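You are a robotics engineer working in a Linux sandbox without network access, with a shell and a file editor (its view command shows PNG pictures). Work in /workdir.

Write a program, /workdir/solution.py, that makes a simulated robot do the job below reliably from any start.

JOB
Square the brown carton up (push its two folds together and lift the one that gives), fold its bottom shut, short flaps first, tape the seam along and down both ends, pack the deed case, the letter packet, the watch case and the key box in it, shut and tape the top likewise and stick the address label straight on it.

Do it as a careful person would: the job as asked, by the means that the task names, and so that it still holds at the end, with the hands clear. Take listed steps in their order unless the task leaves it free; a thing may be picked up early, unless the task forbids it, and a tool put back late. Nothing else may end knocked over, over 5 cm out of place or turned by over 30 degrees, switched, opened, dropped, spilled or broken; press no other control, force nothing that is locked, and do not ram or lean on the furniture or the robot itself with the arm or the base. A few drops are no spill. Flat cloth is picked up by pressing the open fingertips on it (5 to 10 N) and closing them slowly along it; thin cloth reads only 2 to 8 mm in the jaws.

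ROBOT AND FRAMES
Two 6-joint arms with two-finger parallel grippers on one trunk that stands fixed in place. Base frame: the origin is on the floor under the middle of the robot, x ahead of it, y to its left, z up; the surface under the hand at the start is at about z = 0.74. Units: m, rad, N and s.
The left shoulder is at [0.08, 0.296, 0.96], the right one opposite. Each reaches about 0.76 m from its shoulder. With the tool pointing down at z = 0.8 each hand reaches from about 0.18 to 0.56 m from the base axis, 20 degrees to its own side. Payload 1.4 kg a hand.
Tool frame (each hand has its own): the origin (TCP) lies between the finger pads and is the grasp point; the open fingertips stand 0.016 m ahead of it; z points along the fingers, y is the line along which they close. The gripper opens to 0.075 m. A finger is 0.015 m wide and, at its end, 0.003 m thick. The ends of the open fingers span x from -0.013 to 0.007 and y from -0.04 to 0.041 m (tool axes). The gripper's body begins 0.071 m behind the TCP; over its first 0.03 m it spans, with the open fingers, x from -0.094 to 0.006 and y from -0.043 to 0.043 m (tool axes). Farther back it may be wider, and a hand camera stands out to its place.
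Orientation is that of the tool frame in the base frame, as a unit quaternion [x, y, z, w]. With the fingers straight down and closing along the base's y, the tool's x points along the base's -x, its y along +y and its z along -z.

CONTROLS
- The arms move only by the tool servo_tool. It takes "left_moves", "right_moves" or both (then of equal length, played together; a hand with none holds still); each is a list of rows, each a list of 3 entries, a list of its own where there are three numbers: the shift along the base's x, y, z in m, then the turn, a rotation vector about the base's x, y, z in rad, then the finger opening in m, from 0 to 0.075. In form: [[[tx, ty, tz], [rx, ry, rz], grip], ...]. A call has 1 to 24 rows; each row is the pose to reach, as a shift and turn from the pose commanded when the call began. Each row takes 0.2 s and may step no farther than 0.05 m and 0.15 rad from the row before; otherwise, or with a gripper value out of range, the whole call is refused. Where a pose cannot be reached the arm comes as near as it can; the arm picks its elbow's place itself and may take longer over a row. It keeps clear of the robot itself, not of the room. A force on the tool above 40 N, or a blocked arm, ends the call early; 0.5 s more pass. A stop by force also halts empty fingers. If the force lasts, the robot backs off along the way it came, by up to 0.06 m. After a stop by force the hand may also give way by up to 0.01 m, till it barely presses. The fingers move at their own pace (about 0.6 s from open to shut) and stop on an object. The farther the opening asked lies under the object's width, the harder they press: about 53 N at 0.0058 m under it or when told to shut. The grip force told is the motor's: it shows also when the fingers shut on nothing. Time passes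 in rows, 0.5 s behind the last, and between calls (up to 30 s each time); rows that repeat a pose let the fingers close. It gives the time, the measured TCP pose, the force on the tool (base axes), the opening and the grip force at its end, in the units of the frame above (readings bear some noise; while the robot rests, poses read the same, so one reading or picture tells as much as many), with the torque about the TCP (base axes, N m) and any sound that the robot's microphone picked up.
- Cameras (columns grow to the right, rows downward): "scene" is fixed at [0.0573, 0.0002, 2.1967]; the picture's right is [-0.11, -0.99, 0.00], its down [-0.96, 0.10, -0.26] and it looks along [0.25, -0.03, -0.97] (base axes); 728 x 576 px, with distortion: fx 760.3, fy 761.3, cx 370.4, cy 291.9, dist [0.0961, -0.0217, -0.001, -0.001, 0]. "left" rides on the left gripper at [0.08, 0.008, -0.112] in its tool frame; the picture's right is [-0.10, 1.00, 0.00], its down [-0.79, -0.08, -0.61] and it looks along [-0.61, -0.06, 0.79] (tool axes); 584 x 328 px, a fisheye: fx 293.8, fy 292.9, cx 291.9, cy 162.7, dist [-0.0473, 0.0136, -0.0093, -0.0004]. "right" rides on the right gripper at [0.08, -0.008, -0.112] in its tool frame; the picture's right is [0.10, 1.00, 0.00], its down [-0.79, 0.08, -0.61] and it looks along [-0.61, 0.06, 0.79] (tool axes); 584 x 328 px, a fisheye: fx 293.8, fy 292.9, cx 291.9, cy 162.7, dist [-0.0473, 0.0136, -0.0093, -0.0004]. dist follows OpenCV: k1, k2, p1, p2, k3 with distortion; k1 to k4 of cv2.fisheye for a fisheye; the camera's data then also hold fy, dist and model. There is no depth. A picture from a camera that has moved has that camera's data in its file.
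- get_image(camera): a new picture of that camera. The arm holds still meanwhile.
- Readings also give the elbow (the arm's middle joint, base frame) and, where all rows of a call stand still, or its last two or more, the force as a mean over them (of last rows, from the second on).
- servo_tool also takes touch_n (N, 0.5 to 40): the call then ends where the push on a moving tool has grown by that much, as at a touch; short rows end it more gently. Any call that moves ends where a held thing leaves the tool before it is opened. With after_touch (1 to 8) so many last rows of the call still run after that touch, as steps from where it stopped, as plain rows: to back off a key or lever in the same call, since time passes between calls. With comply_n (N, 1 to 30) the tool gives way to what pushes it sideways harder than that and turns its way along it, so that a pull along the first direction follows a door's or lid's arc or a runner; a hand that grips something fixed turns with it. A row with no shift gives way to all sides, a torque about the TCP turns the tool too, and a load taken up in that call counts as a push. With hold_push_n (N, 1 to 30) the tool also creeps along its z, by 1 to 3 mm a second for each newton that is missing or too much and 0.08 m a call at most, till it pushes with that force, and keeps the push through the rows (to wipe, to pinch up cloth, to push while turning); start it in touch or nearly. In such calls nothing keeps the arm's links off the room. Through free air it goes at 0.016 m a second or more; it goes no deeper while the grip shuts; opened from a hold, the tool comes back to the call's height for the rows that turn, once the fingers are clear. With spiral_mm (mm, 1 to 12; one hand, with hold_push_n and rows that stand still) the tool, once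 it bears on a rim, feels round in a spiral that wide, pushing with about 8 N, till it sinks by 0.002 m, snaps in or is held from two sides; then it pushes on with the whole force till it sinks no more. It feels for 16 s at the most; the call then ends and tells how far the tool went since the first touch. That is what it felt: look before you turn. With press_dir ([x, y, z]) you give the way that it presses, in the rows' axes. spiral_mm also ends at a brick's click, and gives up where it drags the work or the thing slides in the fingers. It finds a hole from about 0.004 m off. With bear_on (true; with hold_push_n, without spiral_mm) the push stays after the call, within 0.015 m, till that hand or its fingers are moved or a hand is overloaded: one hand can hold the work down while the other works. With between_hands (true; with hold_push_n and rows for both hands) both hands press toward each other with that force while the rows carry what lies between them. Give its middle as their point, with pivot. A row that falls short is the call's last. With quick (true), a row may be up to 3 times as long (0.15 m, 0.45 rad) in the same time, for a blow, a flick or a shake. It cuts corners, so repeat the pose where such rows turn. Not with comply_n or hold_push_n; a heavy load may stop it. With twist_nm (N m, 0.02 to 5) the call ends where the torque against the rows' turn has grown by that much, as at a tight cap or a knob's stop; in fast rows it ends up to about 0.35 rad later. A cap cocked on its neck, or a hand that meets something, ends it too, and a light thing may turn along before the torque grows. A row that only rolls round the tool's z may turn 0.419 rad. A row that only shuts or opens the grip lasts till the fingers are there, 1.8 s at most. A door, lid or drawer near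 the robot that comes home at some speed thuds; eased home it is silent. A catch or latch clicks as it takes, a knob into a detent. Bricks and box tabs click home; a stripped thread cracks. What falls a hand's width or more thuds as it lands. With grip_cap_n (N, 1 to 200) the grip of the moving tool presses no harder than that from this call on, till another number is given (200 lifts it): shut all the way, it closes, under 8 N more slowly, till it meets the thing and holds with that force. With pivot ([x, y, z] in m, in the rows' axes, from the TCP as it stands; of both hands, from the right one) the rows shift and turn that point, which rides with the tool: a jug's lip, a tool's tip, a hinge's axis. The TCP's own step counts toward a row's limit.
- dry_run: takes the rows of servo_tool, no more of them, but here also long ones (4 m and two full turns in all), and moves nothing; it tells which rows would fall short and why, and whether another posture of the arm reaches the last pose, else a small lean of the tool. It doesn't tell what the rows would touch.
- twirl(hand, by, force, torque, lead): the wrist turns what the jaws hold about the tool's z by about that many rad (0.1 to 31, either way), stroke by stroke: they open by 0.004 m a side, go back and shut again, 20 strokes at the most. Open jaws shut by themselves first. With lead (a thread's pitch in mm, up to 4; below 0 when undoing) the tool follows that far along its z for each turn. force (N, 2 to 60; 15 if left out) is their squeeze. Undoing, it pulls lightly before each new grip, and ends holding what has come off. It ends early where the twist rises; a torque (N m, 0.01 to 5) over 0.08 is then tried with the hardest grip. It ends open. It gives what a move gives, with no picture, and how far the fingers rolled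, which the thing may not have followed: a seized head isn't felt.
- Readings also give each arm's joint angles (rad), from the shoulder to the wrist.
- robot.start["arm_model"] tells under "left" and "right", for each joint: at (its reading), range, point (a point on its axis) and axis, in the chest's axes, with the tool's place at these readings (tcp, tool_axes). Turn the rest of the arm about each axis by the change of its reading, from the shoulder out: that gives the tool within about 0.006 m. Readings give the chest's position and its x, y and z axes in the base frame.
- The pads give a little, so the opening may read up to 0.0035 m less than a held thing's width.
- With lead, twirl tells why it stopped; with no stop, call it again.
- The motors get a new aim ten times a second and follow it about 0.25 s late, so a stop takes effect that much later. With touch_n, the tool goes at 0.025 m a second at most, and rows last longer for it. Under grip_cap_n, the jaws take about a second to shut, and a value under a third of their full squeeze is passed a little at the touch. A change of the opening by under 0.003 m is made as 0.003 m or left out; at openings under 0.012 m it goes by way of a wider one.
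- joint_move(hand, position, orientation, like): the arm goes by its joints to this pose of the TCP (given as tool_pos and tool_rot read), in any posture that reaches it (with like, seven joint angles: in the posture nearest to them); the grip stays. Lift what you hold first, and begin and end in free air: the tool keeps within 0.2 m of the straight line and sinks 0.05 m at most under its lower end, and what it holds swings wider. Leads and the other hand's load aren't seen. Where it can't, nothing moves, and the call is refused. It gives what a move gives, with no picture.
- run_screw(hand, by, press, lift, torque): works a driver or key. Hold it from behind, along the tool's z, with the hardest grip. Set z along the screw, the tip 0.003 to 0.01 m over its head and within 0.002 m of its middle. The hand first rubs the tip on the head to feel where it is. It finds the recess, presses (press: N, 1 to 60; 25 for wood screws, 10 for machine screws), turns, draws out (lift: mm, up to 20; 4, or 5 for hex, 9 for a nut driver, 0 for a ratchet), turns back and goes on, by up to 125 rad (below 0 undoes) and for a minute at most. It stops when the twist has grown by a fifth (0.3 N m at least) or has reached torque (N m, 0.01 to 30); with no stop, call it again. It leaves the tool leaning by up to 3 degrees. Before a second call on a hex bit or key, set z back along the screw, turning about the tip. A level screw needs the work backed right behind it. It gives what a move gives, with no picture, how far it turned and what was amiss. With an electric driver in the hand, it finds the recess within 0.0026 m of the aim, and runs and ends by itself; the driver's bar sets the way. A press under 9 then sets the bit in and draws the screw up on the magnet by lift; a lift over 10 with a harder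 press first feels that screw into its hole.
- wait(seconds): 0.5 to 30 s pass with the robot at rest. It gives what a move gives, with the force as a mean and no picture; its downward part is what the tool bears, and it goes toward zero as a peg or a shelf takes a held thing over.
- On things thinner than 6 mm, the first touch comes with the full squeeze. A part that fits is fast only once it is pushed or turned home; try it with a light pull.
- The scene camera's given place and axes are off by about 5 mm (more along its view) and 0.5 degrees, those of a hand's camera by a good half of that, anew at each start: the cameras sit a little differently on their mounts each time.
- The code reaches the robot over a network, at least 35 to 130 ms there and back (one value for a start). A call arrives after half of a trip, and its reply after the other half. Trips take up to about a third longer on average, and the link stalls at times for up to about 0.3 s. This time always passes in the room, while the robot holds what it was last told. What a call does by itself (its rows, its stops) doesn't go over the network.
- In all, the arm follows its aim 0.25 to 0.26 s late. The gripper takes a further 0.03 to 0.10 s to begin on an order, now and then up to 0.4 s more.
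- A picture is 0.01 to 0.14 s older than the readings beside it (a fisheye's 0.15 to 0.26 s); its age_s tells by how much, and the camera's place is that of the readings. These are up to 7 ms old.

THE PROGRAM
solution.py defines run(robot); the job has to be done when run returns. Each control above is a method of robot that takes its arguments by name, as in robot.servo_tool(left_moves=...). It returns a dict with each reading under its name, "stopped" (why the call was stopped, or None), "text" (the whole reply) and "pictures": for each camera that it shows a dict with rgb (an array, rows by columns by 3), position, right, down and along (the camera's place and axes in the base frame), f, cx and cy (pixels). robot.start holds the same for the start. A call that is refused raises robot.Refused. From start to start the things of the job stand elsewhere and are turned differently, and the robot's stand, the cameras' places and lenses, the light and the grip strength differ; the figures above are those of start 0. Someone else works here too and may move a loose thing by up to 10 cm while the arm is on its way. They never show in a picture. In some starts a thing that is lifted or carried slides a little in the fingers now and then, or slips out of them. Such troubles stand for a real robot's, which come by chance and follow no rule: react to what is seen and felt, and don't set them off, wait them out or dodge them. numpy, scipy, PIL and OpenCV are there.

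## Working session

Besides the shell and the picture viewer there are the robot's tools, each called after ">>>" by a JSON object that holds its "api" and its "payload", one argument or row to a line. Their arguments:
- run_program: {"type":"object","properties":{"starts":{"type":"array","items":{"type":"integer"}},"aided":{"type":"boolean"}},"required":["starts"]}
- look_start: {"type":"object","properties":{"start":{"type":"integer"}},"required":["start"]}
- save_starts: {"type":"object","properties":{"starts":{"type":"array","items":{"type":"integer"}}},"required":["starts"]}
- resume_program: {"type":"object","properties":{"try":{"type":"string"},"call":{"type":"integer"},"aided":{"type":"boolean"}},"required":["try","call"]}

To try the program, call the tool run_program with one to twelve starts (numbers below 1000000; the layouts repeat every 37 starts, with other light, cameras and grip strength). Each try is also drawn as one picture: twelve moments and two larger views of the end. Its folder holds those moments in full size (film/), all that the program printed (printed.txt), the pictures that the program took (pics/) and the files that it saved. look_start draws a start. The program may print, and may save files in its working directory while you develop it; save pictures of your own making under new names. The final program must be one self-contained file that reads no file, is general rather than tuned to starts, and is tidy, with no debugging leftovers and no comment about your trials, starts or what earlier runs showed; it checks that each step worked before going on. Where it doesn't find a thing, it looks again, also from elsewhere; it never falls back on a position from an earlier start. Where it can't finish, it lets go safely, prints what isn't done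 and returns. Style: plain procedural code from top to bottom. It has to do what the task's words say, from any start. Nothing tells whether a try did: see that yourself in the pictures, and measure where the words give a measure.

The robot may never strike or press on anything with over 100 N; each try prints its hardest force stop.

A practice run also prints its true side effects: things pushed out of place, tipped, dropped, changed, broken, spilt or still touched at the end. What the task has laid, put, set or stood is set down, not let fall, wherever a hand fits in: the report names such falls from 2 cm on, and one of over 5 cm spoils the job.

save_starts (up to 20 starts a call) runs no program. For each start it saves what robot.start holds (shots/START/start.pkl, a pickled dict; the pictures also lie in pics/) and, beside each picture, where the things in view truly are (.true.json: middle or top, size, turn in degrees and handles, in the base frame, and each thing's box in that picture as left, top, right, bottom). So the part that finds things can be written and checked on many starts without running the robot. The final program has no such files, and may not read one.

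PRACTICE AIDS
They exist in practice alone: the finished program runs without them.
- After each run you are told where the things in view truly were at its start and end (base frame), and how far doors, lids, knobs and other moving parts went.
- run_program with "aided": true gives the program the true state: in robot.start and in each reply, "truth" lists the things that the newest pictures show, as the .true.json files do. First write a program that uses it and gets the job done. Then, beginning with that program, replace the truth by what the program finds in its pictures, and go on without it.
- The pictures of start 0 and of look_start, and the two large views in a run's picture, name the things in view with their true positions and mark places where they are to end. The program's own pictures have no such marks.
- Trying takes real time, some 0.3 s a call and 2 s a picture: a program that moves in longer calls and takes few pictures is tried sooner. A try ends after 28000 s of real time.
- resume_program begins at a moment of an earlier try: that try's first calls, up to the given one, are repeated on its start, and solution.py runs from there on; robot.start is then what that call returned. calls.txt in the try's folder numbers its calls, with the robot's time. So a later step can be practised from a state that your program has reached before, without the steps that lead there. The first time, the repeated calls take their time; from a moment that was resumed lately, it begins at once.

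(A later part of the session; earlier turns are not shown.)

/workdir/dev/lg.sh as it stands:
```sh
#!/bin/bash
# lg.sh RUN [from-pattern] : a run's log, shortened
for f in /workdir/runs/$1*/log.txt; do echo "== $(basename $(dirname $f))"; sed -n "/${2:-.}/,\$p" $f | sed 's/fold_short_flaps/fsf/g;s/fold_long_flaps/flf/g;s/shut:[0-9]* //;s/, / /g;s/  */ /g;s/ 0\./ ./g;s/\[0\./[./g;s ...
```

>>> {"api": "run_program", "payload": {
  "starts": [158,162,167,168,171,172,174,176],
  "aided": true
}}

```text
start 158: the program ran to its end; ended at 1224 s after 737 calls; force stops 0; side effects: none; picture: runs/159_start158/film.png
truly, at the start (base frame, m): brown carton middle [0.339, 0.169, 0.742], turned -86.0 degrees; deed case middle [0.324, -0.368, 0.758], turned 10.0 degrees; brown carton inside top [0.295, 0.165, 0.823], turned -86.0 degrees; letter packet middle [0.312, 0.374, 0.752], turned 112.0 degrees; watch case middle [0.355, 0.524, 0.756], turned 170.0 degrees; key box middle [0.556, 0.214, 0.753], turned -72.0 degrees; address label middle [0.456, 0.473, 0.815], turned -91.0 degrees; label feeder middle [0.482, 0.472, 0.777], turned -91.0 degrees; brown carton left wall middle [0.336, 0.209, 0.748], turned to 2.0 degrees (shut 90.0, open 0.0); red tape gun middle [0.43, -0.175, 0.769], turned 13.0 degrees; brown carton left bottom flap middle [0.249, 0.202, 0.748], turned to 0.0 degrees (shut 90.0, open 0.0); brown carton left top flap middle [0.424, 0.215, 0.748], turned to 0.0 degrees (shut 90.0, open 0.0); brown carton front bottom flap middle [0.248, 0.162, 0.742], turned to 0.0 degrees (shut 90.0, open 0.0); brown carton front top flap middle [0.43, 0.175, 0.742], turned to 0.0 degrees (shut 90.0, open 0.0); brown carton right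 bottom flap middle [0.266, -0.037, 0.745], turned to -0.0 degrees (shut 90.0, open 0.0); brown carton right wall middle [0.354, -0.031, 0.745], turned to 2.0 degrees (shut 90.0, open 0.0)
truly, at the end (base frame, m): brown carton middle [0.447, 0.071, 0.792], turned -90.0 degrees; address label middle [0.392, 0.069, 0.845], turned 180.0 degrees; label feeder middle [0.482, 0.472, 0.777], turned -91.0 degrees
truly, parts that move: brown carton left wall turns from 90 (shut) to 0 (open) degrees: 2 at the start, 2 to 92.3 on the way, 88.1 at the end; brown carton left bottom flap turns from 90 (shut) to 0 (open) degrees: 0 at the start, -10.9 to 98.4 on the way, 89.7 at the end; brown carton left top flap turns from 90 (shut) to 0 (open) degrees: 0 at the start, -1.1 to 172 on the way, 99.9 at the end; brown carton front bottom flap turns from 90 (shut) to 0 (open) degrees: 0 at the start, -0.5 to 90.3 on the way, 90 at the end; brown carton front top flap turns from 90 (shut) to 0 (open) degrees: 0 at the start, -3 to 90.4 on the way, 90.3 at the end; brown carton right bottom flap turns from 90 (shut) to 0 (open) degrees: -0 at the start, -1 to 172 on the way, 89.7 at the end; brown carton right wall turns from 90 (shut) to 0 (open) degrees: 2 at the start, 2 to 92.3 on the way, 88.1 at the end; brown carton back wall turns from 90 (shut) to 0 (open) degrees: 178 at the start, 87.7 to 178 on the way, 91.9 at the end
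  !! t322 tape_once the tape does not run along the seam tape_once:1745 lay_strip:1580
  !! t714 pack_one a thing has slipped out of the left hand pack_one:1988 travel:391 send:240
  !! t850 tape_once a thing has slipped out of the right hand tape_once:1741 take_gun:1494 send:240
  !! t892 tape_once a thing has slipped out of the right hand tape_once:1741 take_gun:1494 send:240
  !! t1189 move_gun the gun is gone move_gun:1700 take_gun:1485 expect:959
# END t1224

start 162: the program ran to its end; ended at 1167 s after 686 calls; force stops 0; side effects: none; picture: runs/159_start162/film.png
truly, at the start (base frame, m): brown carton middle [0.398, 0.033, 0.742], turned -96.0 degrees; deed case middle [0.347, -0.553, 0.758], turned 80.0 degrees; brown carton inside top [0.353, 0.038, 0.823], turned -96.0 degrees; letter packet middle [0.307, 0.262, 0.752], turned -167.0 degrees; watch case middle [0.405, 0.352, 0.756], turned 1.0 degrees; key box middle [0.635, 0.005, 0.753], turned -145.0 degrees; address label middle [0.564, 0.234, 0.815], turned -101.0 degrees; brown carton back bottom flap middle [0.289, -0.116, 0.751], turned to 0.0 degrees (shut 90.0, open 0.0); brown carton back wall middle [0.38, -0.126, 0.751], turned to 178.0 degrees (shut 90.0, open 0.0); brown carton front bottom flap middle [0.307, 0.043, 0.742], turned to 0.0 degrees (shut 90.0, open 0.0); brown carton back top flap middle [0.47, -0.136, 0.751], turned to 0.0 degrees (shut 90.0, open 0.0); brown carton left bottom flap middle [0.315, 0.083, 0.748], turned to 0.0 degrees (shut 90.0, open 0.0); brown carton left wall middle [0.402, 0.073, 0.748], turned to 2.0 degrees (shut 90.0, open 0.0); brown carton front top flap middle [0.488, 0.023, 0.742], turned to 0.0 degrees (shut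 90.0, open 0.0); brown carton left top flap middle [0.489, 0.063, 0.748], turned to 0.0 degrees (shut 90.0, open 0.0); red tape gun middle [0.481, -0.33, 0.769], turned 8.0 degrees
truly, at the end (base frame, m): brown carton middle [0.487, 0.016, 0.792], turned -91.0 degrees; address label middle [0.437, 0.016, 0.846], turned 179.0 degrees
truly, parts that move: brown carton back bottom flap turns from 90 (shut) to 0 (open) degrees: 0 at the start, -3.1 to 90.3 on the way, 90 at the end; brown carton back wall turns from 90 (shut) to 0 (open) degrees: 178 at the start, 86.8 to 178 on the way, 90.7 at the end; brown carton front bottom flap turns from 90 (shut) to 0 (open) degrees: 0 at the start, -0.7 to 90.3 on the way, 90 at the end; brown carton back top flap turns from 90 (shut) to 0 (open) degrees: 0 at the start, -0.8 to 90.3 on the way, 90.2 at the end; brown carton left bottom flap turns from 90 (shut) to 0 (open) degrees: 0 at the start, -11.1 to 98.7 on the way, 89.7 at the end; brown carton left wall turns from 90 (shut) to 0 (open) degrees: 2 at the start, 2 to 93.2 on the way, 89.3 at the end; brown carton front top flap turns from 90 (shut) to 0 (open) degrees: 0 at the start, -4.2 to 90.3 on the way, 90.3 at the end; brown carton left top flap turns from 90 (shut) to 0 (open) degrees: 0 at the start, -1 to 172 on the way, 99.4 at the end
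  !! t444 tape_once the gun has been moved tape_once:1740 move_gun:1700 take_gun:1485 expect:964
  !! t984 tape_once the gun has been moved tape_once:1741 take_gun:1485 expect:964
  !! t1134 move_gun the gun has been moved move_gun:1700 take_gun:1485 expect:964
# END t1167

start 167: the program ran to its end; ended at 711 s after 446 calls; force stops 0; side effects: cp carton left top is still touched; cp keys was dropped, not set down; key box was let fall 5 cm into its place; picture: runs/159_start167/film.png
truly, at the start (base frame, m): brown carton middle [0.45, 0.122, 0.742], turned -94.0 degrees; deed case middle [0.489, -0.445, 0.758], turned 113.0 degrees; brown carton inside top [0.405, 0.125, 0.823], turned -94.0 degrees; letter packet middle [0.308, 0.481, 0.752], turned 110.0 degrees; watch case middle [0.425, 0.538, 0.756], turned -101.0 degrees; key box middle [0.429, 0.348, 0.753], turned 77.0 degrees; address label middle [0.54, 0.38, 0.815], turned -90.0 degrees; brown carton back bottom flap middle [0.348, -0.031, 0.751], turned to 0.0 degrees (shut 90.0, open 0.0); brown carton back wall middle [0.439, -0.037, 0.751], turned to 178.0 degrees (shut 90.0, open 0.0); brown carton front bottom flap middle [0.359, 0.128, 0.742], turned to 0.0 degrees (shut 90.0, open 0.0); brown carton left bottom flap middle [0.365, 0.168, 0.748], turned to 0.0 degrees (shut 90.0, open 0.0); brown carton back top flap middle [0.53, -0.043, 0.751], turned to 0.0 degrees (shut 90.0, open 0.0); brown carton left wall middle [0.453, 0.162, 0.748], turned to 2.0 degrees (shut 90.0, open 0.0); label feeder middle [0.566, 0.38, 0.777], turned -90.0 degrees; red tape gun middle [0.454, -0.248, 0.769], turned 5.0 degrees; brown carton front top flap middle [0.541, 0.116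, 0.742], turned to 0.0 degrees (shut 90.0, open 0.0)
truly, at the end (base frame, m): brown carton middle [0.34, -0.149, 0.792], turned 79.0 degrees; deed case middle [0.462, -0.129, 0.765], turned -99.0 degrees; letter packet middle [0.388, -0.154, 0.759], turned -97.0 degrees; watch case middle [0.388, -0.146, 0.788], turned 82.0 degrees; key box middle [0.457, -0.003, 0.753], turned 86.0 degrees; address label middle [0.54, 0.38, 0.815], turned -90.0 degrees; brown carton left top flap middle [0.399, -0.281, 0.88], turned to 0.5 degrees (shut 90.0, open 0.0); brown carton right top flap middle [0.44, -0.061, 0.875], turned to 28.4 degrees (shut 90.0, open 0.0); brown carton right wall middle [0.443, -0.042, 0.792], turned to 88.1 degrees (shut 90.0, open 0.0); brown carton left wall middle [0.399, -0.282, 0.792], turned to 88.1 degrees (shut 90.0, open 0.0); brown carton front top flap middle [0.34, -0.149, 0.884], turned to 0.1 degrees (shut 90.0, open 0.0); brown carton back top flap middle [0.501, -0.174, 0.884], turned to 0.7 degrees (shut 90.0, open 0.0); brown carton left bottom flap middle [0.405, -0.241, 0.746], turned to 89.9 degrees (shut 90.0, open 0.0); brown carton back wall middle [0.502, -0.174, 0.792], turned to 91.9 degrees (shut 90.0, open 0.0); brown carton back bottom flap middle [0.462, -0.167, 0.742], turned to 90.2 degrees (shut 90.0, open 0.0); red tape gun middle [0.314, -0.502, 0.769], turned 29.0 degrees
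truly, parts that move: brown carton back bottom flap turns from 90 (shut) to 0 (open) degrees: 0 at the start, -2.8 to 90.3 on the way, 90.2 at the end; brown carton back wall turns from 90 (shut) to 0 (open) degrees: 178 at the start, 87.7 to 178 on the way, 91.9 at the end; brown carton front bottom flap turns from 90 (shut) to 0 (open) degrees: 0 at the start, -0.4 to 90.3 on the way, 90.2 at the end; brown carton left bottom flap turns from 90 (shut) to 0 (open) degrees: 0 at the start, -11.1 to 99.5 on the way, 89.9 at the end; brown carton back top flap turns from 90 (shut) to 0 (open) degrees: 0 at the start, 0 to 1.8 on the way, 0.7 at the end; brown carton left wall turns from 90 (shut) to 0 (open) degrees: 2 at the start, 2 to 92.3 on the way, 88.1 at the end; brown carton front top flap turns from 90 (shut) to 0 (open) degrees: 0 at the start, -4.1 to 1.7 on the way, 0.1 at the end; brown carton left top flap turns from 90 (shut) to 0 (open) degrees: 0 at the start, -0.9 to 0.7 on the way, 0.5 at the end
  !! t491 pack_one the deed case is gone pack_one:1980 put_aside:1961 take_good:1837 expect:959
  !! t673 <lambda> a flap is not between the fingers <lambda>:1433 bring_square:1407 take_short_flaps:1402 pinch:1393
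  !! t686 <lambda> a flap is not between the fingers <lambda>:1433 bring_square:1407 take_short_flaps:1402 pinch:1393
  !! t698 <lambda> a flap is not between the fingers <lambda>:1433 bring_square:1407 take_short_flaps:1402 pinch:1393
  !! t711 <lambda> a flap is not between the fingers <lambda>:1433 bring_square:1407 take_short_flaps:1402 pinch:1393
FAILED t711 Trouble('a flap is not between the fingers') body:5 steps:243 shut_top:1433 bring_square:1407 take_short_flaps:1402 pinch:1393

start 168: the program ran to its end; ended at 1073 s after 627 calls; force stops 0; side effects: none; picture: runs/159_start168/film.png
truly, at the start (base frame, m): brown carton middle [0.38, 0.051, 0.742], turned -73.0 degrees; deed case middle [0.393, -0.473, 0.758], turned 140.0 degrees; brown carton inside top [0.337, 0.039, 0.823], turned -73.0 degrees; letter packet middle [0.306, 0.37, 0.752], turned 0.0 degrees; watch case middle [0.467, 0.494, 0.756], turned 173.0 degrees; key box middle [0.289, 0.282, 0.753], turned -2.0 degrees; address label middle [0.566, 0.326, 0.815], turned -125.0 degrees; red tape gun middle [0.472, -0.268, 0.769], turned 0.0 degrees; brown carton right bottom flap middle [0.353, -0.165, 0.745], turned to -0.0 degrees (shut 90.0, open 0.0); brown carton left wall middle [0.369, 0.09, 0.748], turned to 2.0 degrees (shut 90.0, open 0.0); brown carton back bottom flap middle [0.338, -0.128, 0.751], turned to 0.0 degrees (shut 90.0, open 0.0); brown carton left bottom flap middle [0.285, 0.065, 0.748], turned to 0.0 degrees (shut 90.0, open 0.0); brown carton left top flap middle [0.452, 0.115, 0.748], turned to 0.0 degrees (shut 90.0, open 0.0); brown carton front bottom flap middle [0.292, 0.025, 0.742], turned to 0.0 degrees (shut 90.0, open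 0.0); brown carton back wall middle [0.426, -0.102, 0.751], turned to 178.0 degrees (shut 90.0, open 0.0); brown carton front top flap middle [0.468, 0.077, 0.742], turned to 0.0 degrees (shut 90.0, open 0.0)
truly, at the end (base frame, m): brown carton middle [0.488, 0.0, 0.792], turned -92.0 degrees; address label middle [0.44, -0.007, 0.845], turned 177.0 degrees
truly, parts that move: brown carton right bottom flap turns from 90 (shut) to 0 (open) degrees: -0 at the start, -0 to 172 on the way, 89.7 at the end; brown carton left wall turns from 90 (shut) to 0 (open) degrees: 2 at the start, 2 to 92.5 on the way, 87.7 at the end; brown carton back bottom flap turns from 90 (shut) to 0 (open) degrees: 0 at the start, -2.9 to 90.3 on the way, 90 at the end; brown carton left bottom flap turns from 90 (shut) to 0 (open) degrees: 0 at the start, -11.3 to 95 on the way, 89.7 at the end; brown carton left top flap turns from 90 (shut) to 0 (open) degrees: 0 at the start, -1 to 172 on the way, 99.7 at the end; brown carton front bottom flap turns from 90 (shut) to 0 (open) degrees: 0 at the start, -1.1 to 90.3 on the way, 90 at the end; brown carton back wall turns from 90 (shut) to 0 (open) degrees: 178 at the start, 87.5 to 178 on the way, 92.3 at the end; brown carton front top flap turns from 90 (shut) to 0 (open) degrees: 0 at the start, -1.8 to 90.3 on the way, 90.3 at the end
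# END t1073

start 171: the program ran to its end; ended at 1106 s after 616 calls; force stops 0; side effects: none; picture: runs/159_start171/film.png
truly, at the start (base frame, m): brown carton middle [0.561, 0.121, 0.742], turned -121.0 degrees; deed case middle [0.626, -0.471, 0.758], turned -47.0 degrees; brown carton inside top [0.523, 0.144, 0.823], turned -121.0 degrees; letter packet middle [0.43, 0.447, 0.752], turned 48.0 degrees; watch case middle [0.55, 0.527, 0.756], turned -94.0 degrees; key box middle [0.585, 0.343, 0.753], turned 161.0 degrees; address label middle [0.71, 0.368, 0.815], turned -75.0 degrees; brown carton right bottom flap middle [0.382, -0.004, 0.745], turned to -0.0 degrees (shut 90.0, open 0.0); brown carton back bottom flap middle [0.4, 0.032, 0.751], turned to 0.0 degrees (shut 90.0, open 0.0); brown carton back wall middle [0.478, -0.016, 0.751], turned to 178.0 degrees (shut 90.0, open 0.0); brown carton front bottom flap middle [0.483, 0.168, 0.742], turned to 0.0 degrees (shut 90.0, open 0.0); brown carton back top flap middle [0.556, -0.063, 0.751], turned to 0.0 degrees (shut 90.0, open 0.0); brown carton left bottom flap middle [0.508, 0.201, 0.748], turned to 0.0 degrees (shut 90.0, open 0.0); brown carton left wall middle [0.582, 0.155, 0.748], turned to 2.0 degrees (shut 90.0, open 0.0); brown carton front top flap middle [0.639, 0.073, 0.742], turned to 0.0 degrees (shut 90.0, open 0.0); brown carton left top flap middle [0.657, 0.109, 0.748], turned to 0.0 degrees (shut 90.0, open 0.0)
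truly, at the end (base frame, m): brown carton middle [0.5, -0.001, 0.792], turned -91.0 degrees; address label middle [0.447, -0.008, 0.845], turned 178.0 degrees
truly, parts that move: brown carton right bottom flap turns from 90 (shut) to 0 (open) degrees: -0 at the start, -1.4 to 172 on the way, 89.7 at the end; brown carton back bottom flap turns from 90 (shut) to 0 (open) degrees: 0 at the start, -2.9 to 90.3 on the way, 90 at the end; brown carton back wall turns from 90 (shut) to 0 (open) degrees: 178 at the start, 87.7 to 178 on the way, 92.4 at the end; brown carton front bottom flap turns from 90 (shut) to 0 (open) degrees: 0 at the start, -0.5 to 90.3 on the way, 90.2 at the end; brown carton back top flap turns from 90 (shut) to 0 (open) degrees: 0 at the start, -0.5 to 90.3 on the way, 90.3 at the end; brown carton left bottom flap turns from 90 (shut) to 0 (open) degrees: 0 at the start, -10.7 to 95.7 on the way, 89.7 at the end; brown carton left wall turns from 90 (shut) to 0 (open) degrees: 2 at the start, 2 to 92.3 on the way, 87.6 at the end; brown carton front top flap turns from 90 (shut) to 0 (open) degrees: 0 at the start, -1.7 to 90.3 on the way, 90.3 at the end
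# END t1106

start 172: the program ran to its end; ended at 1054 s after 600 calls; force stops 0; side effects: none; picture: runs/159_start172/film.png
truly, at the start (base frame, m): deed case middle [0.454, -0.451, 0.758], turned 127.0 degrees; brown carton inside top [0.44, 0.207, 0.823], turned -104.0 degrees; letter packet middle [0.363, 0.404, 0.752], turned -144.0 degrees; watch case middle [0.483, 0.403, 0.756], turned -161.0 degrees; key box middle [0.668, 0.125, 0.753], turned -179.0 degrees; address label middle [0.674, 0.346, 0.815], turned -69.0 degrees; brown carton back bottom flap middle [0.356, 0.063, 0.751], turned to 0.0 degrees (shut 90.0, open 0.0); brown carton back wall middle [0.445, 0.041, 0.751], turned to 178.0 degrees (shut 90.0, open 0.0); brown carton left bottom flap middle [0.408, 0.256, 0.748], turned to 0.0 degrees (shut 90.0, open 0.0); brown carton front bottom flap middle [0.395, 0.218, 0.742], turned to 0.0 degrees (shut 90.0, open 0.0); brown carton back top flap middle [0.533, 0.019, 0.751], turned to 0.0 degrees (shut 90.0, open 0.0); brown carton left wall middle [0.493, 0.235, 0.748], turned to 2.0 degrees (shut 90.0, open 0.0); red tape gun middle [0.534, -0.254, 0.769], turned -16.0 degrees; brown carton left top flap middle [0.578, 0.214, 0.748], turned to 0.0 degrees (shut 90.0, open 0.0); brown carton front top flap middle [0.572, 0.174, 0.742], turned to 0.0 degrees (shut 90.0, open 0.0)
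truly, at the end (base frame, m): brown carton middle [0.49, 0.004, 0.792], turned -90.0 degrees; address label middle [0.45, 0.006, 0.845], turned -178.0 degrees
truly, parts that move: brown carton back bottom flap turns from 90 (shut) to 0 (open) degrees: 0 at the start, -3 to 90.4 on the way, 90 at the end; brown carton back wall turns from 90 (shut) to 0 (open) degrees: 178 at the start, 87.5 to 178 on the way, 91 at the end; brown carton left bottom flap turns from 90 (shut) to 0 (open) degrees: 0 at the start, -11.4 to 99.3 on the way, 89.7 at the end; brown carton front bottom flap turns from 90 (shut) to 0 (open) degrees: 0 at the start, -0.4 to 90.3 on the way, 90 at the end; brown carton back top flap turns from 90 (shut) to 0 (open) degrees: 0 at the start, -1.1 to 90.3 on the way, 90.2 at the end; brown carton left wall turns from 90 (shut) to 0 (open) degrees: 2 at the start, 2 to 92.5 on the way, 89 at the end; brown carton left top flap turns from 90 (shut) to 0 (open) degrees: 0 at the start, -1 to 172 on the way, 100.3 at the end; brown carton front top flap turns from 90 (shut) to 0 (open) degrees: 0 at the start, -6.6 to 90.3 on the way, 90.3 at the end
# END t1054

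start 174: the program ran to its end; ended at 1209 s after 697 calls; force stops 0; side effects: none; picture: runs/159_start174/film.png
truly, at the start (base frame, m): brown carton middle [0.422, 0.031, 0.742], turned -93.0 degrees; deed case middle [0.414, -0.559, 0.758], turned 124.0 degrees; brown carton inside top [0.378, 0.033, 0.823], turned -93.0 degrees; letter packet middle [0.23, 0.196, 0.752], turned 82.0 degrees; watch case middle [0.288, 0.43, 0.756], turned 153.0 degrees; key box middle [0.381, 0.237, 0.753], turned -42.0 degrees; address label middle [0.523, 0.262, 0.815], turned -64.0 degrees; brown carton back bottom flap middle [0.322, -0.124, 0.751], turned to 0.0 degrees (shut 90.0, open 0.0); brown carton back wall middle [0.413, -0.129, 0.751], turned to 178.0 degrees (shut 90.0, open 0.0); brown carton front bottom flap middle [0.331, 0.036, 0.742], turned to 0.0 degrees (shut 90.0, open 0.0); brown carton left bottom flap middle [0.337, 0.076, 0.748], turned to 0.0 degrees (shut 90.0, open 0.0); brown carton left wall middle [0.424, 0.071, 0.748], turned to 2.0 degrees (shut 90.0, open 0.0); brown carton back top flap middle [0.505, -0.134, 0.751], turned to 0.0 degrees (shut 90.0, open 0.0); label feeder middle [0.547, 0.274, 0.777], turned -64.0 degrees; brown carton front top flap middle [0.513, 0.026, 0.742], turned to 0.0 degrees (shut 90.0, open 0.0); red tape gun middle [0.404, -0.329, 0.769], turned 21.0 degrees
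truly, at the end (base frame, m): brown carton middle [0.487, -0.06, 0.792], turned -90.0 degrees; address label middle [0.442, -0.067, 0.845], turned -177.0 degrees; red tape gun middle [0.4, -0.331, 0.769], turned 21.0 degrees
truly, parts that move: brown carton back bottom flap turns from 90 (shut) to 0 (open) degrees: 0 at the start, -2.8 to 90.3 on the way, 90 at the end; brown carton back wall turns from 90 (shut) to 0 (open) degrees: 178 at the start, 87.7 to 178 on the way, 92 at the end; brown carton front bottom flap turns from 90 (shut) to 0 (open) degrees: 0 at the start, -0.5 to 90.3 on the way, 90 at the end; brown carton left bottom flap turns from 90 (shut) to 0 (open) degrees: 0 at the start, -10.6 to 95.5 on the way, 89.7 at the end; brown carton left wall turns from 90 (shut) to 0 (open) degrees: 2 at the start, 2 to 92.3 on the way, 88 at the end; brown carton back top flap turns from 90 (shut) to 0 (open) degrees: 0 at the start, -0.6 to 90.3 on the way, 90.2 at the end; brown carton front top flap turns from 90 (shut) to 0 (open) degrees: 0 at the start, -1.9 to 90.3 on the way, 90.3 at the end; brown carton left top flap turns from 90 (shut) to 0 (open) degrees: 0 at the start, -0.9 to 172 on the way, 100 at the end
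  !! t121 <lambda> the letter packet is not rightly between the fingers put_aside:1961 take_good:1845
  !! t673 pack_one a thing has slipped out of the left hand pack_one:1986 take_good:1847 send:240
  !! t999 tape_once the gun's roll does not show in the hand tape_once:1745 lay_strip:1576 start_strip:1564 grip_as_seen:1530
# END t1208

start 176: the program ran to its end; ended at 387 s after 245 calls; force stops 0; side effects: none; picture: runs/159_start176/film.png
truly, at the start (base frame, m): brown carton middle [0.361, 0.074, 0.742], turned -87.0 degrees; deed case middle [0.459, -0.481, 0.758], turned 10.0 degrees; brown carton inside top [0.316, 0.072, 0.823], turned -87.0 degrees; letter packet middle [0.352, 0.297, 0.752], turned -90.0 degrees; watch case middle [0.445, 0.295, 0.756], turned 8.0 degrees; key box middle [0.356, 0.493, 0.753], turned 20.0 degrees; address label middle [0.609, 0.31, 0.815], turned -59.0 degrees; brown carton back bottom flap middle [0.277, -0.09, 0.751], turned to 0.0 degrees (shut 90.0, open 0.0); brown carton front bottom flap middle [0.269, 0.069, 0.742], turned to 0.0 degrees (shut 90.0, open 0.0); brown carton back wall middle [0.368, -0.086, 0.751], turned to 178.0 degrees (shut 90.0, open 0.0); brown carton left bottom flap middle [0.271, 0.11, 0.748], turned to 0.0 degrees (shut 90.0, open 0.0); brown carton right bottom flap middle [0.283, -0.13, 0.745], turned to -0.0 degrees (shut 90.0, open 0.0); brown carton left wall middle [0.359, 0.114, 0.748], turned to 2.0 degrees (shut 90.0, open 0.0); brown carton right wall middle [0.37, -0.126, 0.745], turned to 2.0 degrees (shut 90.0, open 0.0); brown carton back top flap middle [0.46, -0.081, 0.751], turned to 0.0 degrees (shut 90.0, open 0.0); brown carton front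 top flap middle [0.452, 0.078, 0.742], turned to 0.0 degrees (shut 90.0, open 0.0)
truly, at the end (base frame, m): brown carton middle [0.319, 0.015, 0.871], turned -90.0 degrees; deed case middle [0.464, -0.498, 0.758], turned 21.0 degrees; brown carton inside top [0.401, 0.015, 0.916], turned -90.0 degrees; letter packet middle [0.334, 0.329, 0.752], turned -89.0 degrees; watch case middle [0.445, 0.295, 0.756], turned 8.0 degrees; key box middle [0.356, 0.493, 0.753], turned 20.0 degrees; address label middle [0.609, 0.31, 0.815], turned -59.0 degrees; red tape gun middle [0.455, -0.398, 0.778], turned 51.0 degrees
truly, parts that move: brown carton back bottom flap turns from 90 (shut) to 0 (open) degrees: 0 at the start, -2.8 to 90.3 on the way, 90.3 at the end; brown carton front bottom flap turns from 90 (shut) to 0 (open) degrees: 0 at the start, -0.8 to 90.3 on the way, 90.3 at the end; brown carton back wall turns from 90 (shut) to 0 (open) degrees: 178 at the start, 87.7 to 178 on the way, 91.2 at the end; brown carton left bottom flap turns from 90 (shut) to 0 (open) degrees: 0 at the start, -10.9 to 98.4 on the way, 90 at the end; brown carton right bottom flap turns from 90 (shut) to 0 (open) degrees: -0 at the start, -0.5 to 172 on the way, 99.2 at the end; brown carton left wall turns from 90 (shut) to 0 (open) degrees: 2 at the start, 2 to 92.3 on the way, 88.8 at the end; brown carton right wall turns from 90 (shut) to 0 (open) degrees: 2 at the start, 2 to 92.3 on the way, 88.8 at the end; brown carton back top flap turns from 90 (shut) to 0 (open) degrees: 0 at the start, 0 to 2.3 on the way, 1.7 at the end
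  !! t363 tape_once the gun lies out of reach tape_once:1731 move_gun:1704 swing_gun:1622
  !! t370 tape_once the gun lies out of reach tape_once:1731 move_gun:1704 swing_gun:1622
  !! t375 tape_once the gun lies out of reach tape_once:1731 move_gun:1704 swing_gun:1622
  !! t381 tape_once the gun lies out of reach tape_once:1731 move_gun:1704 swing_gun:1622
  !! t387 tape_once the gun lies out of reach tape_once:1731 move_gun:1704 swing_gun:1622
FAILED t387 Trouble('the gun lies out of reach') body:5 steps:243 tape_seam:1754 tape_once:1731 move_gun:1704 swing_gun:1622
```

```bash
cd /workdir; dev/lg.sh 159_start167 '# pack' 170 | tail -42 | head -30; dev/lg.sh 159_start176 '# tape1' 170 | head -32; cat /tmp/fake.txt | grep -v WARN | head -30
```

```text
 aside deed case [ .483 -.442 -1.199] [ .515 -.4 -1.199]
 find deed case scene None err False
 find deed case scene [ .517 -.398 -1.242] .93 err (array([-8. 3.]) -1)
 carton t523 90 [ .396 .002 -.006] 1.00 [ .753 .798 9.136 200. ] true ([.403 -.003 .748] 89.0)
 take deed case r [ .517 -.398 -1.242] [ . .2 -.007 . . ] room .019 
 find deed case right [ .515 -.405 -1.216] .92 err (array([-10. -4.]) 0)
 ends [(671 0) (175 25)] True
 carton t542 90 [ .396 .003 -.014] .97 [ .714 .97 9.018 200. ] true ([.403 -.003 .748] 89.0) lb 90 fb 90 bb 90
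 find letter packet scene [.301 .482 1.912] .95 err (array([-7. 1.]) 0)
 carton t555 90 [ .395 .003 -.011] .98 [ .555 .785 7.153 200. ] true ([.403 -.003 .748] 89.0) fb 90 bb 90
 take letter packet l [.301 .482 1.912] [. .2 .016 . . ] room .019 
 find letter packet left [.299 .49 1.91 ] .67 err (array([-9. 9.]) -1)
 ends [(598 0) (262 0)] True
 carton t580 90 [ .396 .003 -.013] .98 [ .719 .937 9.093 200. ] true ([.403 -.003 .748] 89.0) rb 90 bb 90
 find watch case scene [.418 .538 1.374] 1.00 err (array([-7. .]) 0)
 carton t593 90 [ .395 .003 -.014] .97 [ .579 .873 7.151 200. ] true ([.402 -.003 .748] 89.0) lb 90 bb 90
 take watch case l [.418 .538 1.374] [. .2 .021 . . ] room .019 
 find watch case left [.418 .549 1.368] .87 err (array([-7. 11.]) -1)
 ends [(521 0) (332 0)] True
 carton t617 90 [ .395 .002 -.003] .99 [ .748 .913 8.817 200. ] true ([.402 -.003 .748] 89.0) rb 90 bb 90
 find key box scene [.422 .348 1.337] .95 err (array([-7. .]) 0)
 carton t629 90 [ .395 .003 -.014] .97 [ .577 .863 7.135 200. ] true None lb 90 rb 90 bb 90
 take key box l [.422 .348 1.337] [3.142 .2 .021 .2 .2 ] room .007 
 find key box left [.423 .35 1.362] .63 err (array([-6. 2.]) 1)
 ends [(340 0) (514 0)] True
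 carton t646 90 [ .395 .002 -.008] 1.00 [ .718 .845 9.121 200. ] true None lb 90 rb 90 bb 90
# top t659
 carton t659 None [ .395 .003 -.014] .77 [ .758 6.556 10.211 200. ] true None lb 90 bb 90 rt 28
 carton t664 90 [ .398 -.178 -.069] .99 [ .524 .974 7.349 200. ] true None lb 90
 carton t670 90 [ .399 -.18 -.07 ] .92 [ .558 1.442 7.522 200. ] true None lb 90 rt 28
== 159_start176
# tape1 t290
 carton t291 88 [ .406 .003 -.02 ] 1.00 [ 1.659 1.144 15.559 27.115] true ([.404 .005 .916] -92.0) lb 90 rb 99 fb 90 bb 90 lt -1
 find gun scene [ .304 -.428 .692] .49 err None
 find gun right [ .3 -.43 .734] .74 err (array([ 1. -3.]) 1)
 grip (array([ .226 -.032 -. .002]) np.float64(0.937799043062201) 1254)
 roll (-.148 -.052) err 2 1 4 true x [-.7 -.8 -4.8] False
 roll (-.135 -.052) err 2 -1 5 true x [.1 -8.1 -3.4] True
 roll (-.135 -.014) err 3 2 5 true x [.4 -6.7 -5.5] True
 grip (array([ .224 -.032 -.001 .002]) np.float64(0.9508064516129032) 1240)
 roll (-.103 .012) err -2 3 -1 true x [-.4 -1.7 6.8] True
 roll (-.012 .012) err 1 -4 0 true x [.6 -2.6 5.1] True
 roll (0.105 .012) err 0 2 1 true x [-.3 -2.1 5.4] True
 NOTE t346 heard: snap
 STOP t349 row 11 (right hand): the held thing left the tool 597 put_gun:1510 travel:391 send:229 l [ 2. -. -1.] F[.1 .4 -.6]<-[1.2 .3 .2] r* [ 70. -287. -53.] F[-.5 -.7 
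 NOTE t349 heard: thud
 !! t349 tape_once a thing has slipped out of the right hand tape_once:1746 lay_gun_down:1597 put_gun:1510 travel:391 send:240
 find gun scene [ .46 -.39 .883] .56 err (array([5. 8.]) 0)
 !! t357 tape_once the gun lies out of reach tape_once:1731 move_gun:1704 swing_gun:1622
 find gun scene [ .46 -.39 .884] .55 err (array([5. 8.]) 0)
 !! t363 tape_once the gun lies out of reach tape_once:1731 move_gun:1704 swing_gun:1622
 find gun scene [ .46 -.39 .885] .56 err (array([5. 8.]) 0)
 !! t370 tape_once the gun lies out of reach tape_once:1731 move_gun:1704 swing_gun:1622
 find gun scene [ .46 -.39 .882] .57 err (array([5. 8.]) 0)
 !! t375 tape_once the gun lies out of reach tape_once:1731 move_gun:1704 swing_gun:1622
 find gun scene [ .46 -.39 .883] .56 err (array([5. 8.]) 0)
 !! t381 tape_once the gun lies out of reach tape_once:1731 move_gun:1704 swing_gun:1622
 find gun scene [ .46 -.39 .884] .56 err (array([5. 8.]) 0)
 !! t387 tape_once the gun lies out of reach tape_once:1731 move_gun:1704 swing_gun:1622
FAILED t387 Trouble('the gun lies out of reach') body:5 steps:243 tape_seam:1754 tape_once:1731 move_gun:1704 swing_gun:1622
end C [.319 .015 .871] yaw -90.0 tilt 90 | I [.401 .015 .916]
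```

```bash
cd /workdir && sed -n '/^def tube/,/^def good_outline/p' dev/src/d_things.py; sed -n '/^def gun_room/,/^def hold_seam/p' dev/src/g_tape.py;  sed -n '/^def tape_once/,$p' dev/src/g_tape.py
```

```text
def tube(height, angle=np.pi / 2):
    """The corners of the upright carton whose end walls stand at an angle to its long walls."""
    return standing([0.166, 0.246, height]) @ [[np.sin(angle), -np.cos(angle), 0], Y, Z]


def near(view, rays, point, radius):
    """Which rays pass within a radius of a point."""
    place, axes = camera_pose(view)
    way = (point - place) @ axes
    return (np.linalg.norm(np.cross(rays, way), axis=-1) < radius) & (rays @ way > 0)


def find_carton(body, cameras=("scene",), views=(), angles=()):
    """Fits the squared carton to new pictures and notes it. With angles, body is a function of the
    walls' angle, and the one that fits is returned."""
    spot, shape = THINGS["carton"]["spot"], body if angles else lambda angle: body
    middle = placed(shape(np.pi / 2).mean(0), spot)
    outlines, starts = [], [spot]
    for view in [*views, *map(look, cameras)]:
        card = grown(grown(mask_of(view, "card"), -2), 2) & near(view, view["rays"], middle, 0.29)
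        rays = outline(view, card, level=0.2)
        if len(rays) > 30:
            outlines.append((view, rays))
            if view["camera"] == "scene":
                starts.append(spot + (np.median(on_level(view, view["rays"][card], middle[2]), axis=0) - middle))
    if not outlines:
        return None
    poses = [camera_pose(view) for view, _ in outlines]
    fits = [fit_outlines(outlines, lambda n: [(pose, placed(shape(n[3]), n)) for pose in poses], [*start, angle],
                         [0.02, 0.02, 0.2, 0.2]) for start in starts for angle in angles or [np.pi / 2]]
    shares = [(abs(np.concatenate(fit[1])) < 2).mean() for fit in fits]
    numbers, _, doubt = fits[np.round(shares, 1).argmax()]
    STATE["fit"] = max(shares), doubt, [len(rays) for _, rays in outlines]
    if max(shares) < 0.5 or (doubt[:3] > [0.003, 0.003, 0.03]).any():
        return None
    note("carton", numbers[:3], shape(numbers[3]))
    return numbers[3]


def locate_carton(body, angles=(), free=HANDS):
    """Finds the squared carton; if need be with the free hands out of the way, or through their cameras."""
    found = find_carton(body, angles=angles)
    if found is None:
        park(free)
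        found = find_carton(body, angles=angles)
    if found is None:
        middle = placed(0.08 * Z, THINGS["carton"]["spot"])
        views = [look_from(hand, [(x, 0.3 * SIDE[hand], 1.1) for x in (0.3, 0.25, 0.35)], middle) for hand in free]
        found = find_carton(body, views=[view for view in views if view], angles=angles)
    if found is None:
        raise Trouble("the carton is not to be seen as it should stand")
    return found


def expect_carton():
    """Makes sure that the carton has not been moved while the hands came to it."""
    before = THINGS["carton"]
    find_carton(before["body"])
    if apart(spot_of("carton"), before["spot"]) > 0.018:
        raise Trouble("the carton has been moved")
    THINGS["carton"] = before


def top_of(height):
    """The middle and the axes of the upright carton at a height."""
    spot = THINGS["carton"]["spot"]
    return placed(height * Z, spot), yawed(wrap(spot[2], np.pi))


def good_outline(view, name):
def gun_room(spot, grip, ignore=("gun",)):
    return room("right", gun_poses(spot, grip), 0.06, ignore)


def lay_gun_down():
    """Puts the gun back where it was taken from, if it is in the hand."""
    if ARM["right"]["weight"]:
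        put_gun(STATE["gun's last spot"])


def carrying_choice(*spots):
    """The room that the best grip for carrying the gun leaves at some spots, and that grip."""
    return max(((min(0.02, *(gun_room(spot, grip) for spot in spots)), grip) for grip in CARRYING_GRIPS), key=lambda choice: choice[0])


def swing_gun():
    """Draws the gun nearer if its handle is far off, or else pushes the handle round to where it can be gripped."""
    start = spot_of("gun")
    off = wrap(start[2] - heading_of("right", start))
    if np.linalg.norm(placed(-0.1 * X, start)[:2] - [0.06, -0.3]) > 0.58 and draw_near("gun", ["right"]):
        return

    def at(turn, gap, above):
        point = placed(0.045 * X + yawed(turn) @ [-lever, np.sign(by) * gap - 0.017, above], start)
        return tip_pose(point, yawed(heading_of("right", point)) @ rot(-tilt * Y) @ DOWN)

    for by, lever, tilt in itertools.product(np.sign(off) * np.array([-0.9, -0.5, 0.5]), (0.16, 0.125), (0.2, 0.5, 0.8)):
        way = [at(0, 0.05, 0.08), at(0, 0.05, 0.022)] + [at(turn, 0.02, 0.022) for turn in np.linspace(0, by, 5)] + [at(by, 0.035, 0.08)]
        safe = within_table(placed(-0.06 * by * Y, start)) > min(0.08, within_table(start))
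        if safe and min(room("right", way[:2], 0, ()), room("right", way, 0, ["gun"])) > 0:
            drag({"right": way}, 0)
            return
    raise Trouble("the gun lies out of reach")


def righting(spot, flipped, slant):
    """Poses in which the upturned gun stands on its nose and then swivels in the fingers down to a spot."""
    return [(placed(rot(up * Y) @ [-0.274, 0, 0.029] + [0.154, -0.017, 0], spot),
             yawed(spot[2]) @ gun_grip(1 - flipped, np.interp(up, [0, 1.35], [0.6, 1.8 - slant]), 0)[1])
            for up in np.linspace(1.35, 0, 7)]


def landing_spots():
    """Spots where there is room for the gun to be turned onto its plate and to be taken again."""
    spots = np.array(list(itertools.product((0.45, 0.5, 0.55, 0.4), (-0.4, -0.35, -0.45, -0.3, -0.5), np.arange(-1.6, 1.7, 0.4))))
    return [spot for spot in spots if within_table(placed(ROLL, spot)).min() > 0.03
            and min(box_gap(placed(GUN_BALLS[:, :3], spot), GUN_BALLS[:, 3], box) for box in boxes_but("gun")) > 0.025
            and carrying_choice(spot)[0] > 0.015]


def wrist_work(grip, pose):
    """How far the joints go from a grip on the lying gun to a pose."""
    return np.linalg.norm(joints_for("right", at_gun(spot_of("gun"), grip)) - joints_for("right", pose))


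def right_gun():
    """Takes the upturned gun by the end of its handle and turns it over its nose. Tells whether there was a way."""
    grips = [grip for grip in ((1, 0.4), (0, 0.7), (0, 0.4), (1, 0), (0, 0), (1, -0.4))
             if gun_room(spot_of("gun"), gun_grip(*grip, -0.12)) > 0.005]
    choices = [(gun_grip(*grip, -0.12), righting(end, *grip), end) for grip, end in itertools.product(grips, landing_spots())]
    choices = [choice for choice in choices if room("right", choice[1], 0.06, ["gun"]) > 0.01]
    if choices:
        grip, poses, end = min(choices, key=lambda choice: wrist_work(choice[0], choice[1][0]))
        take_gun(grip)
        travel({"right": shifted(poses[0], 0.03 * Z)}, 0.7)
        move({"right": poses[:1]}, 0.01)
        carry_nothing("right")
        move({"right": poses[1:]}, 0.012, grip_cap_n=15)
        leave_gun(end, 0.1 * Z)
    return bool(choices)


def lean_gun():
    """Takes the gun that stands on its edge and leans it over till it sinks onto its plate. Tells whether there was a way."""
    side = np.sign(LIES[STATE["gun's lie"]][0])
    lean, edge = rot(-0.8 * side * X), (0.021 * side - 0.017) * Y
    grips = [(as_it_lies(place), axes) for place, axes in CARRYING_GRIPS]
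    grips = [grip for grip in grips if gun_room(spot_of("gun"), grip) > -0.005]
    choices = [(grip, on_gun(placed(edge - lean @ edge + [0, -0.075 * side, 0.004], end), yawed(end[2]) @ lean, grip), end)
               for grip, end in itertools.product(grips, landing_spots())]
    choices = [choice for choice in choices if room("right", [choice[1]], 0.06, ["gun"]) > 0.02]
    if choices:
        grip, pose, end = min(choices, key=lambda choice: wrist_work(*choice[:2]))
        take_gun(grip)
        travel({"right": shifted(pose, 0.05 * Z)}, 0.7)
        move({"right": [pose]}, 0.008)
        leave_gun(end, 0.02 * Z - 0.08 * pose[1] @ Z)
    return bool(choices)


def gun_off(spot):
    off = spot_of("gun") - spot
    return apart(np.r_[off[:2], wrap(off[2])], 0)


def move_gun(end, free=HANDS):
    """Brings the gun to a spot, by as many moves as it takes from the way that it lies."""
    for _ in range(7):
        lay_gun_down()
        park(free)
        locate("gun", free)
        if STATE["gun's lie"] != "flat":
            if not (right_gun() if STATE["gun's lie"] == "upturned" else lean_gun()):
                swing_gun()
            continue
        if gun_off(end) < 0.025:
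            return
        for goal in (end, STATE["gun's stand"]):
            freedom, grip = carrying_choice(spot_of("gun"), goal)
            if freedom > -0.003:
                take_gun(grip)
                put_gun(goal)
                break
        else:
            swing_gun()
    raise Trouble("the gun does not lie where it was put")


def hold_seam(height):
def tape_once(height):
    """Lays one strip, unless it is seen to lie already, and puts the gun down."""
    if STATE["seam held"]:
        play({"left": [astride_seam(top_of(height), STATE["holding push"])]})
    lay_gun_down()
    if "gun" not in THINGS or gun_off(STATE["gun's stand"]) > 0.07:
        move_gun(STATE["gun's stand"], ["right"])
    if not STATE["seam held"]:
        if STATE["strip begun"] and strip_lies(height):
            return
        hold_seam(height)
    locate_carton(partial(tube, height), [np.pi / 2], ["right"])
    top, grip = top_of(height), gun_grip(*TAPING_GRIP)
    locate("gun", ["right"])
    if STATE["gun's lie"] != "flat" or gun_room(spot_of("gun"), grip) < 0.005:
        move_gun(STATE["gun's stand"], ["right"])
    take_gun(grip)
    travel({"right": rolling(top, grip, -0.185, -0.025, 0, 0 * Y)}, 0.8)
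    carry_gun(grip_as_seen())
    STATE["strip begun"] = True
    lay_strip(top)
    lay_gun_down()
    if not strip_lies(height):
        raise Trouble("the tape does not lie as it should")


def tape_seam(height):
    """A strip begins low on one end wall and runs along the seam; the carton is turned about for a second one."""
    STATE.update({"seam held": True, "strip begun": False})
    persist(tape_once, height, free=["right"], tries=7)
    persist(turn_to, STATE["work spot"] + np.pi * Z, height)
    STATE["strip begun"] = False
    persist(tape_once, height, free=["right"], tries=7)
```

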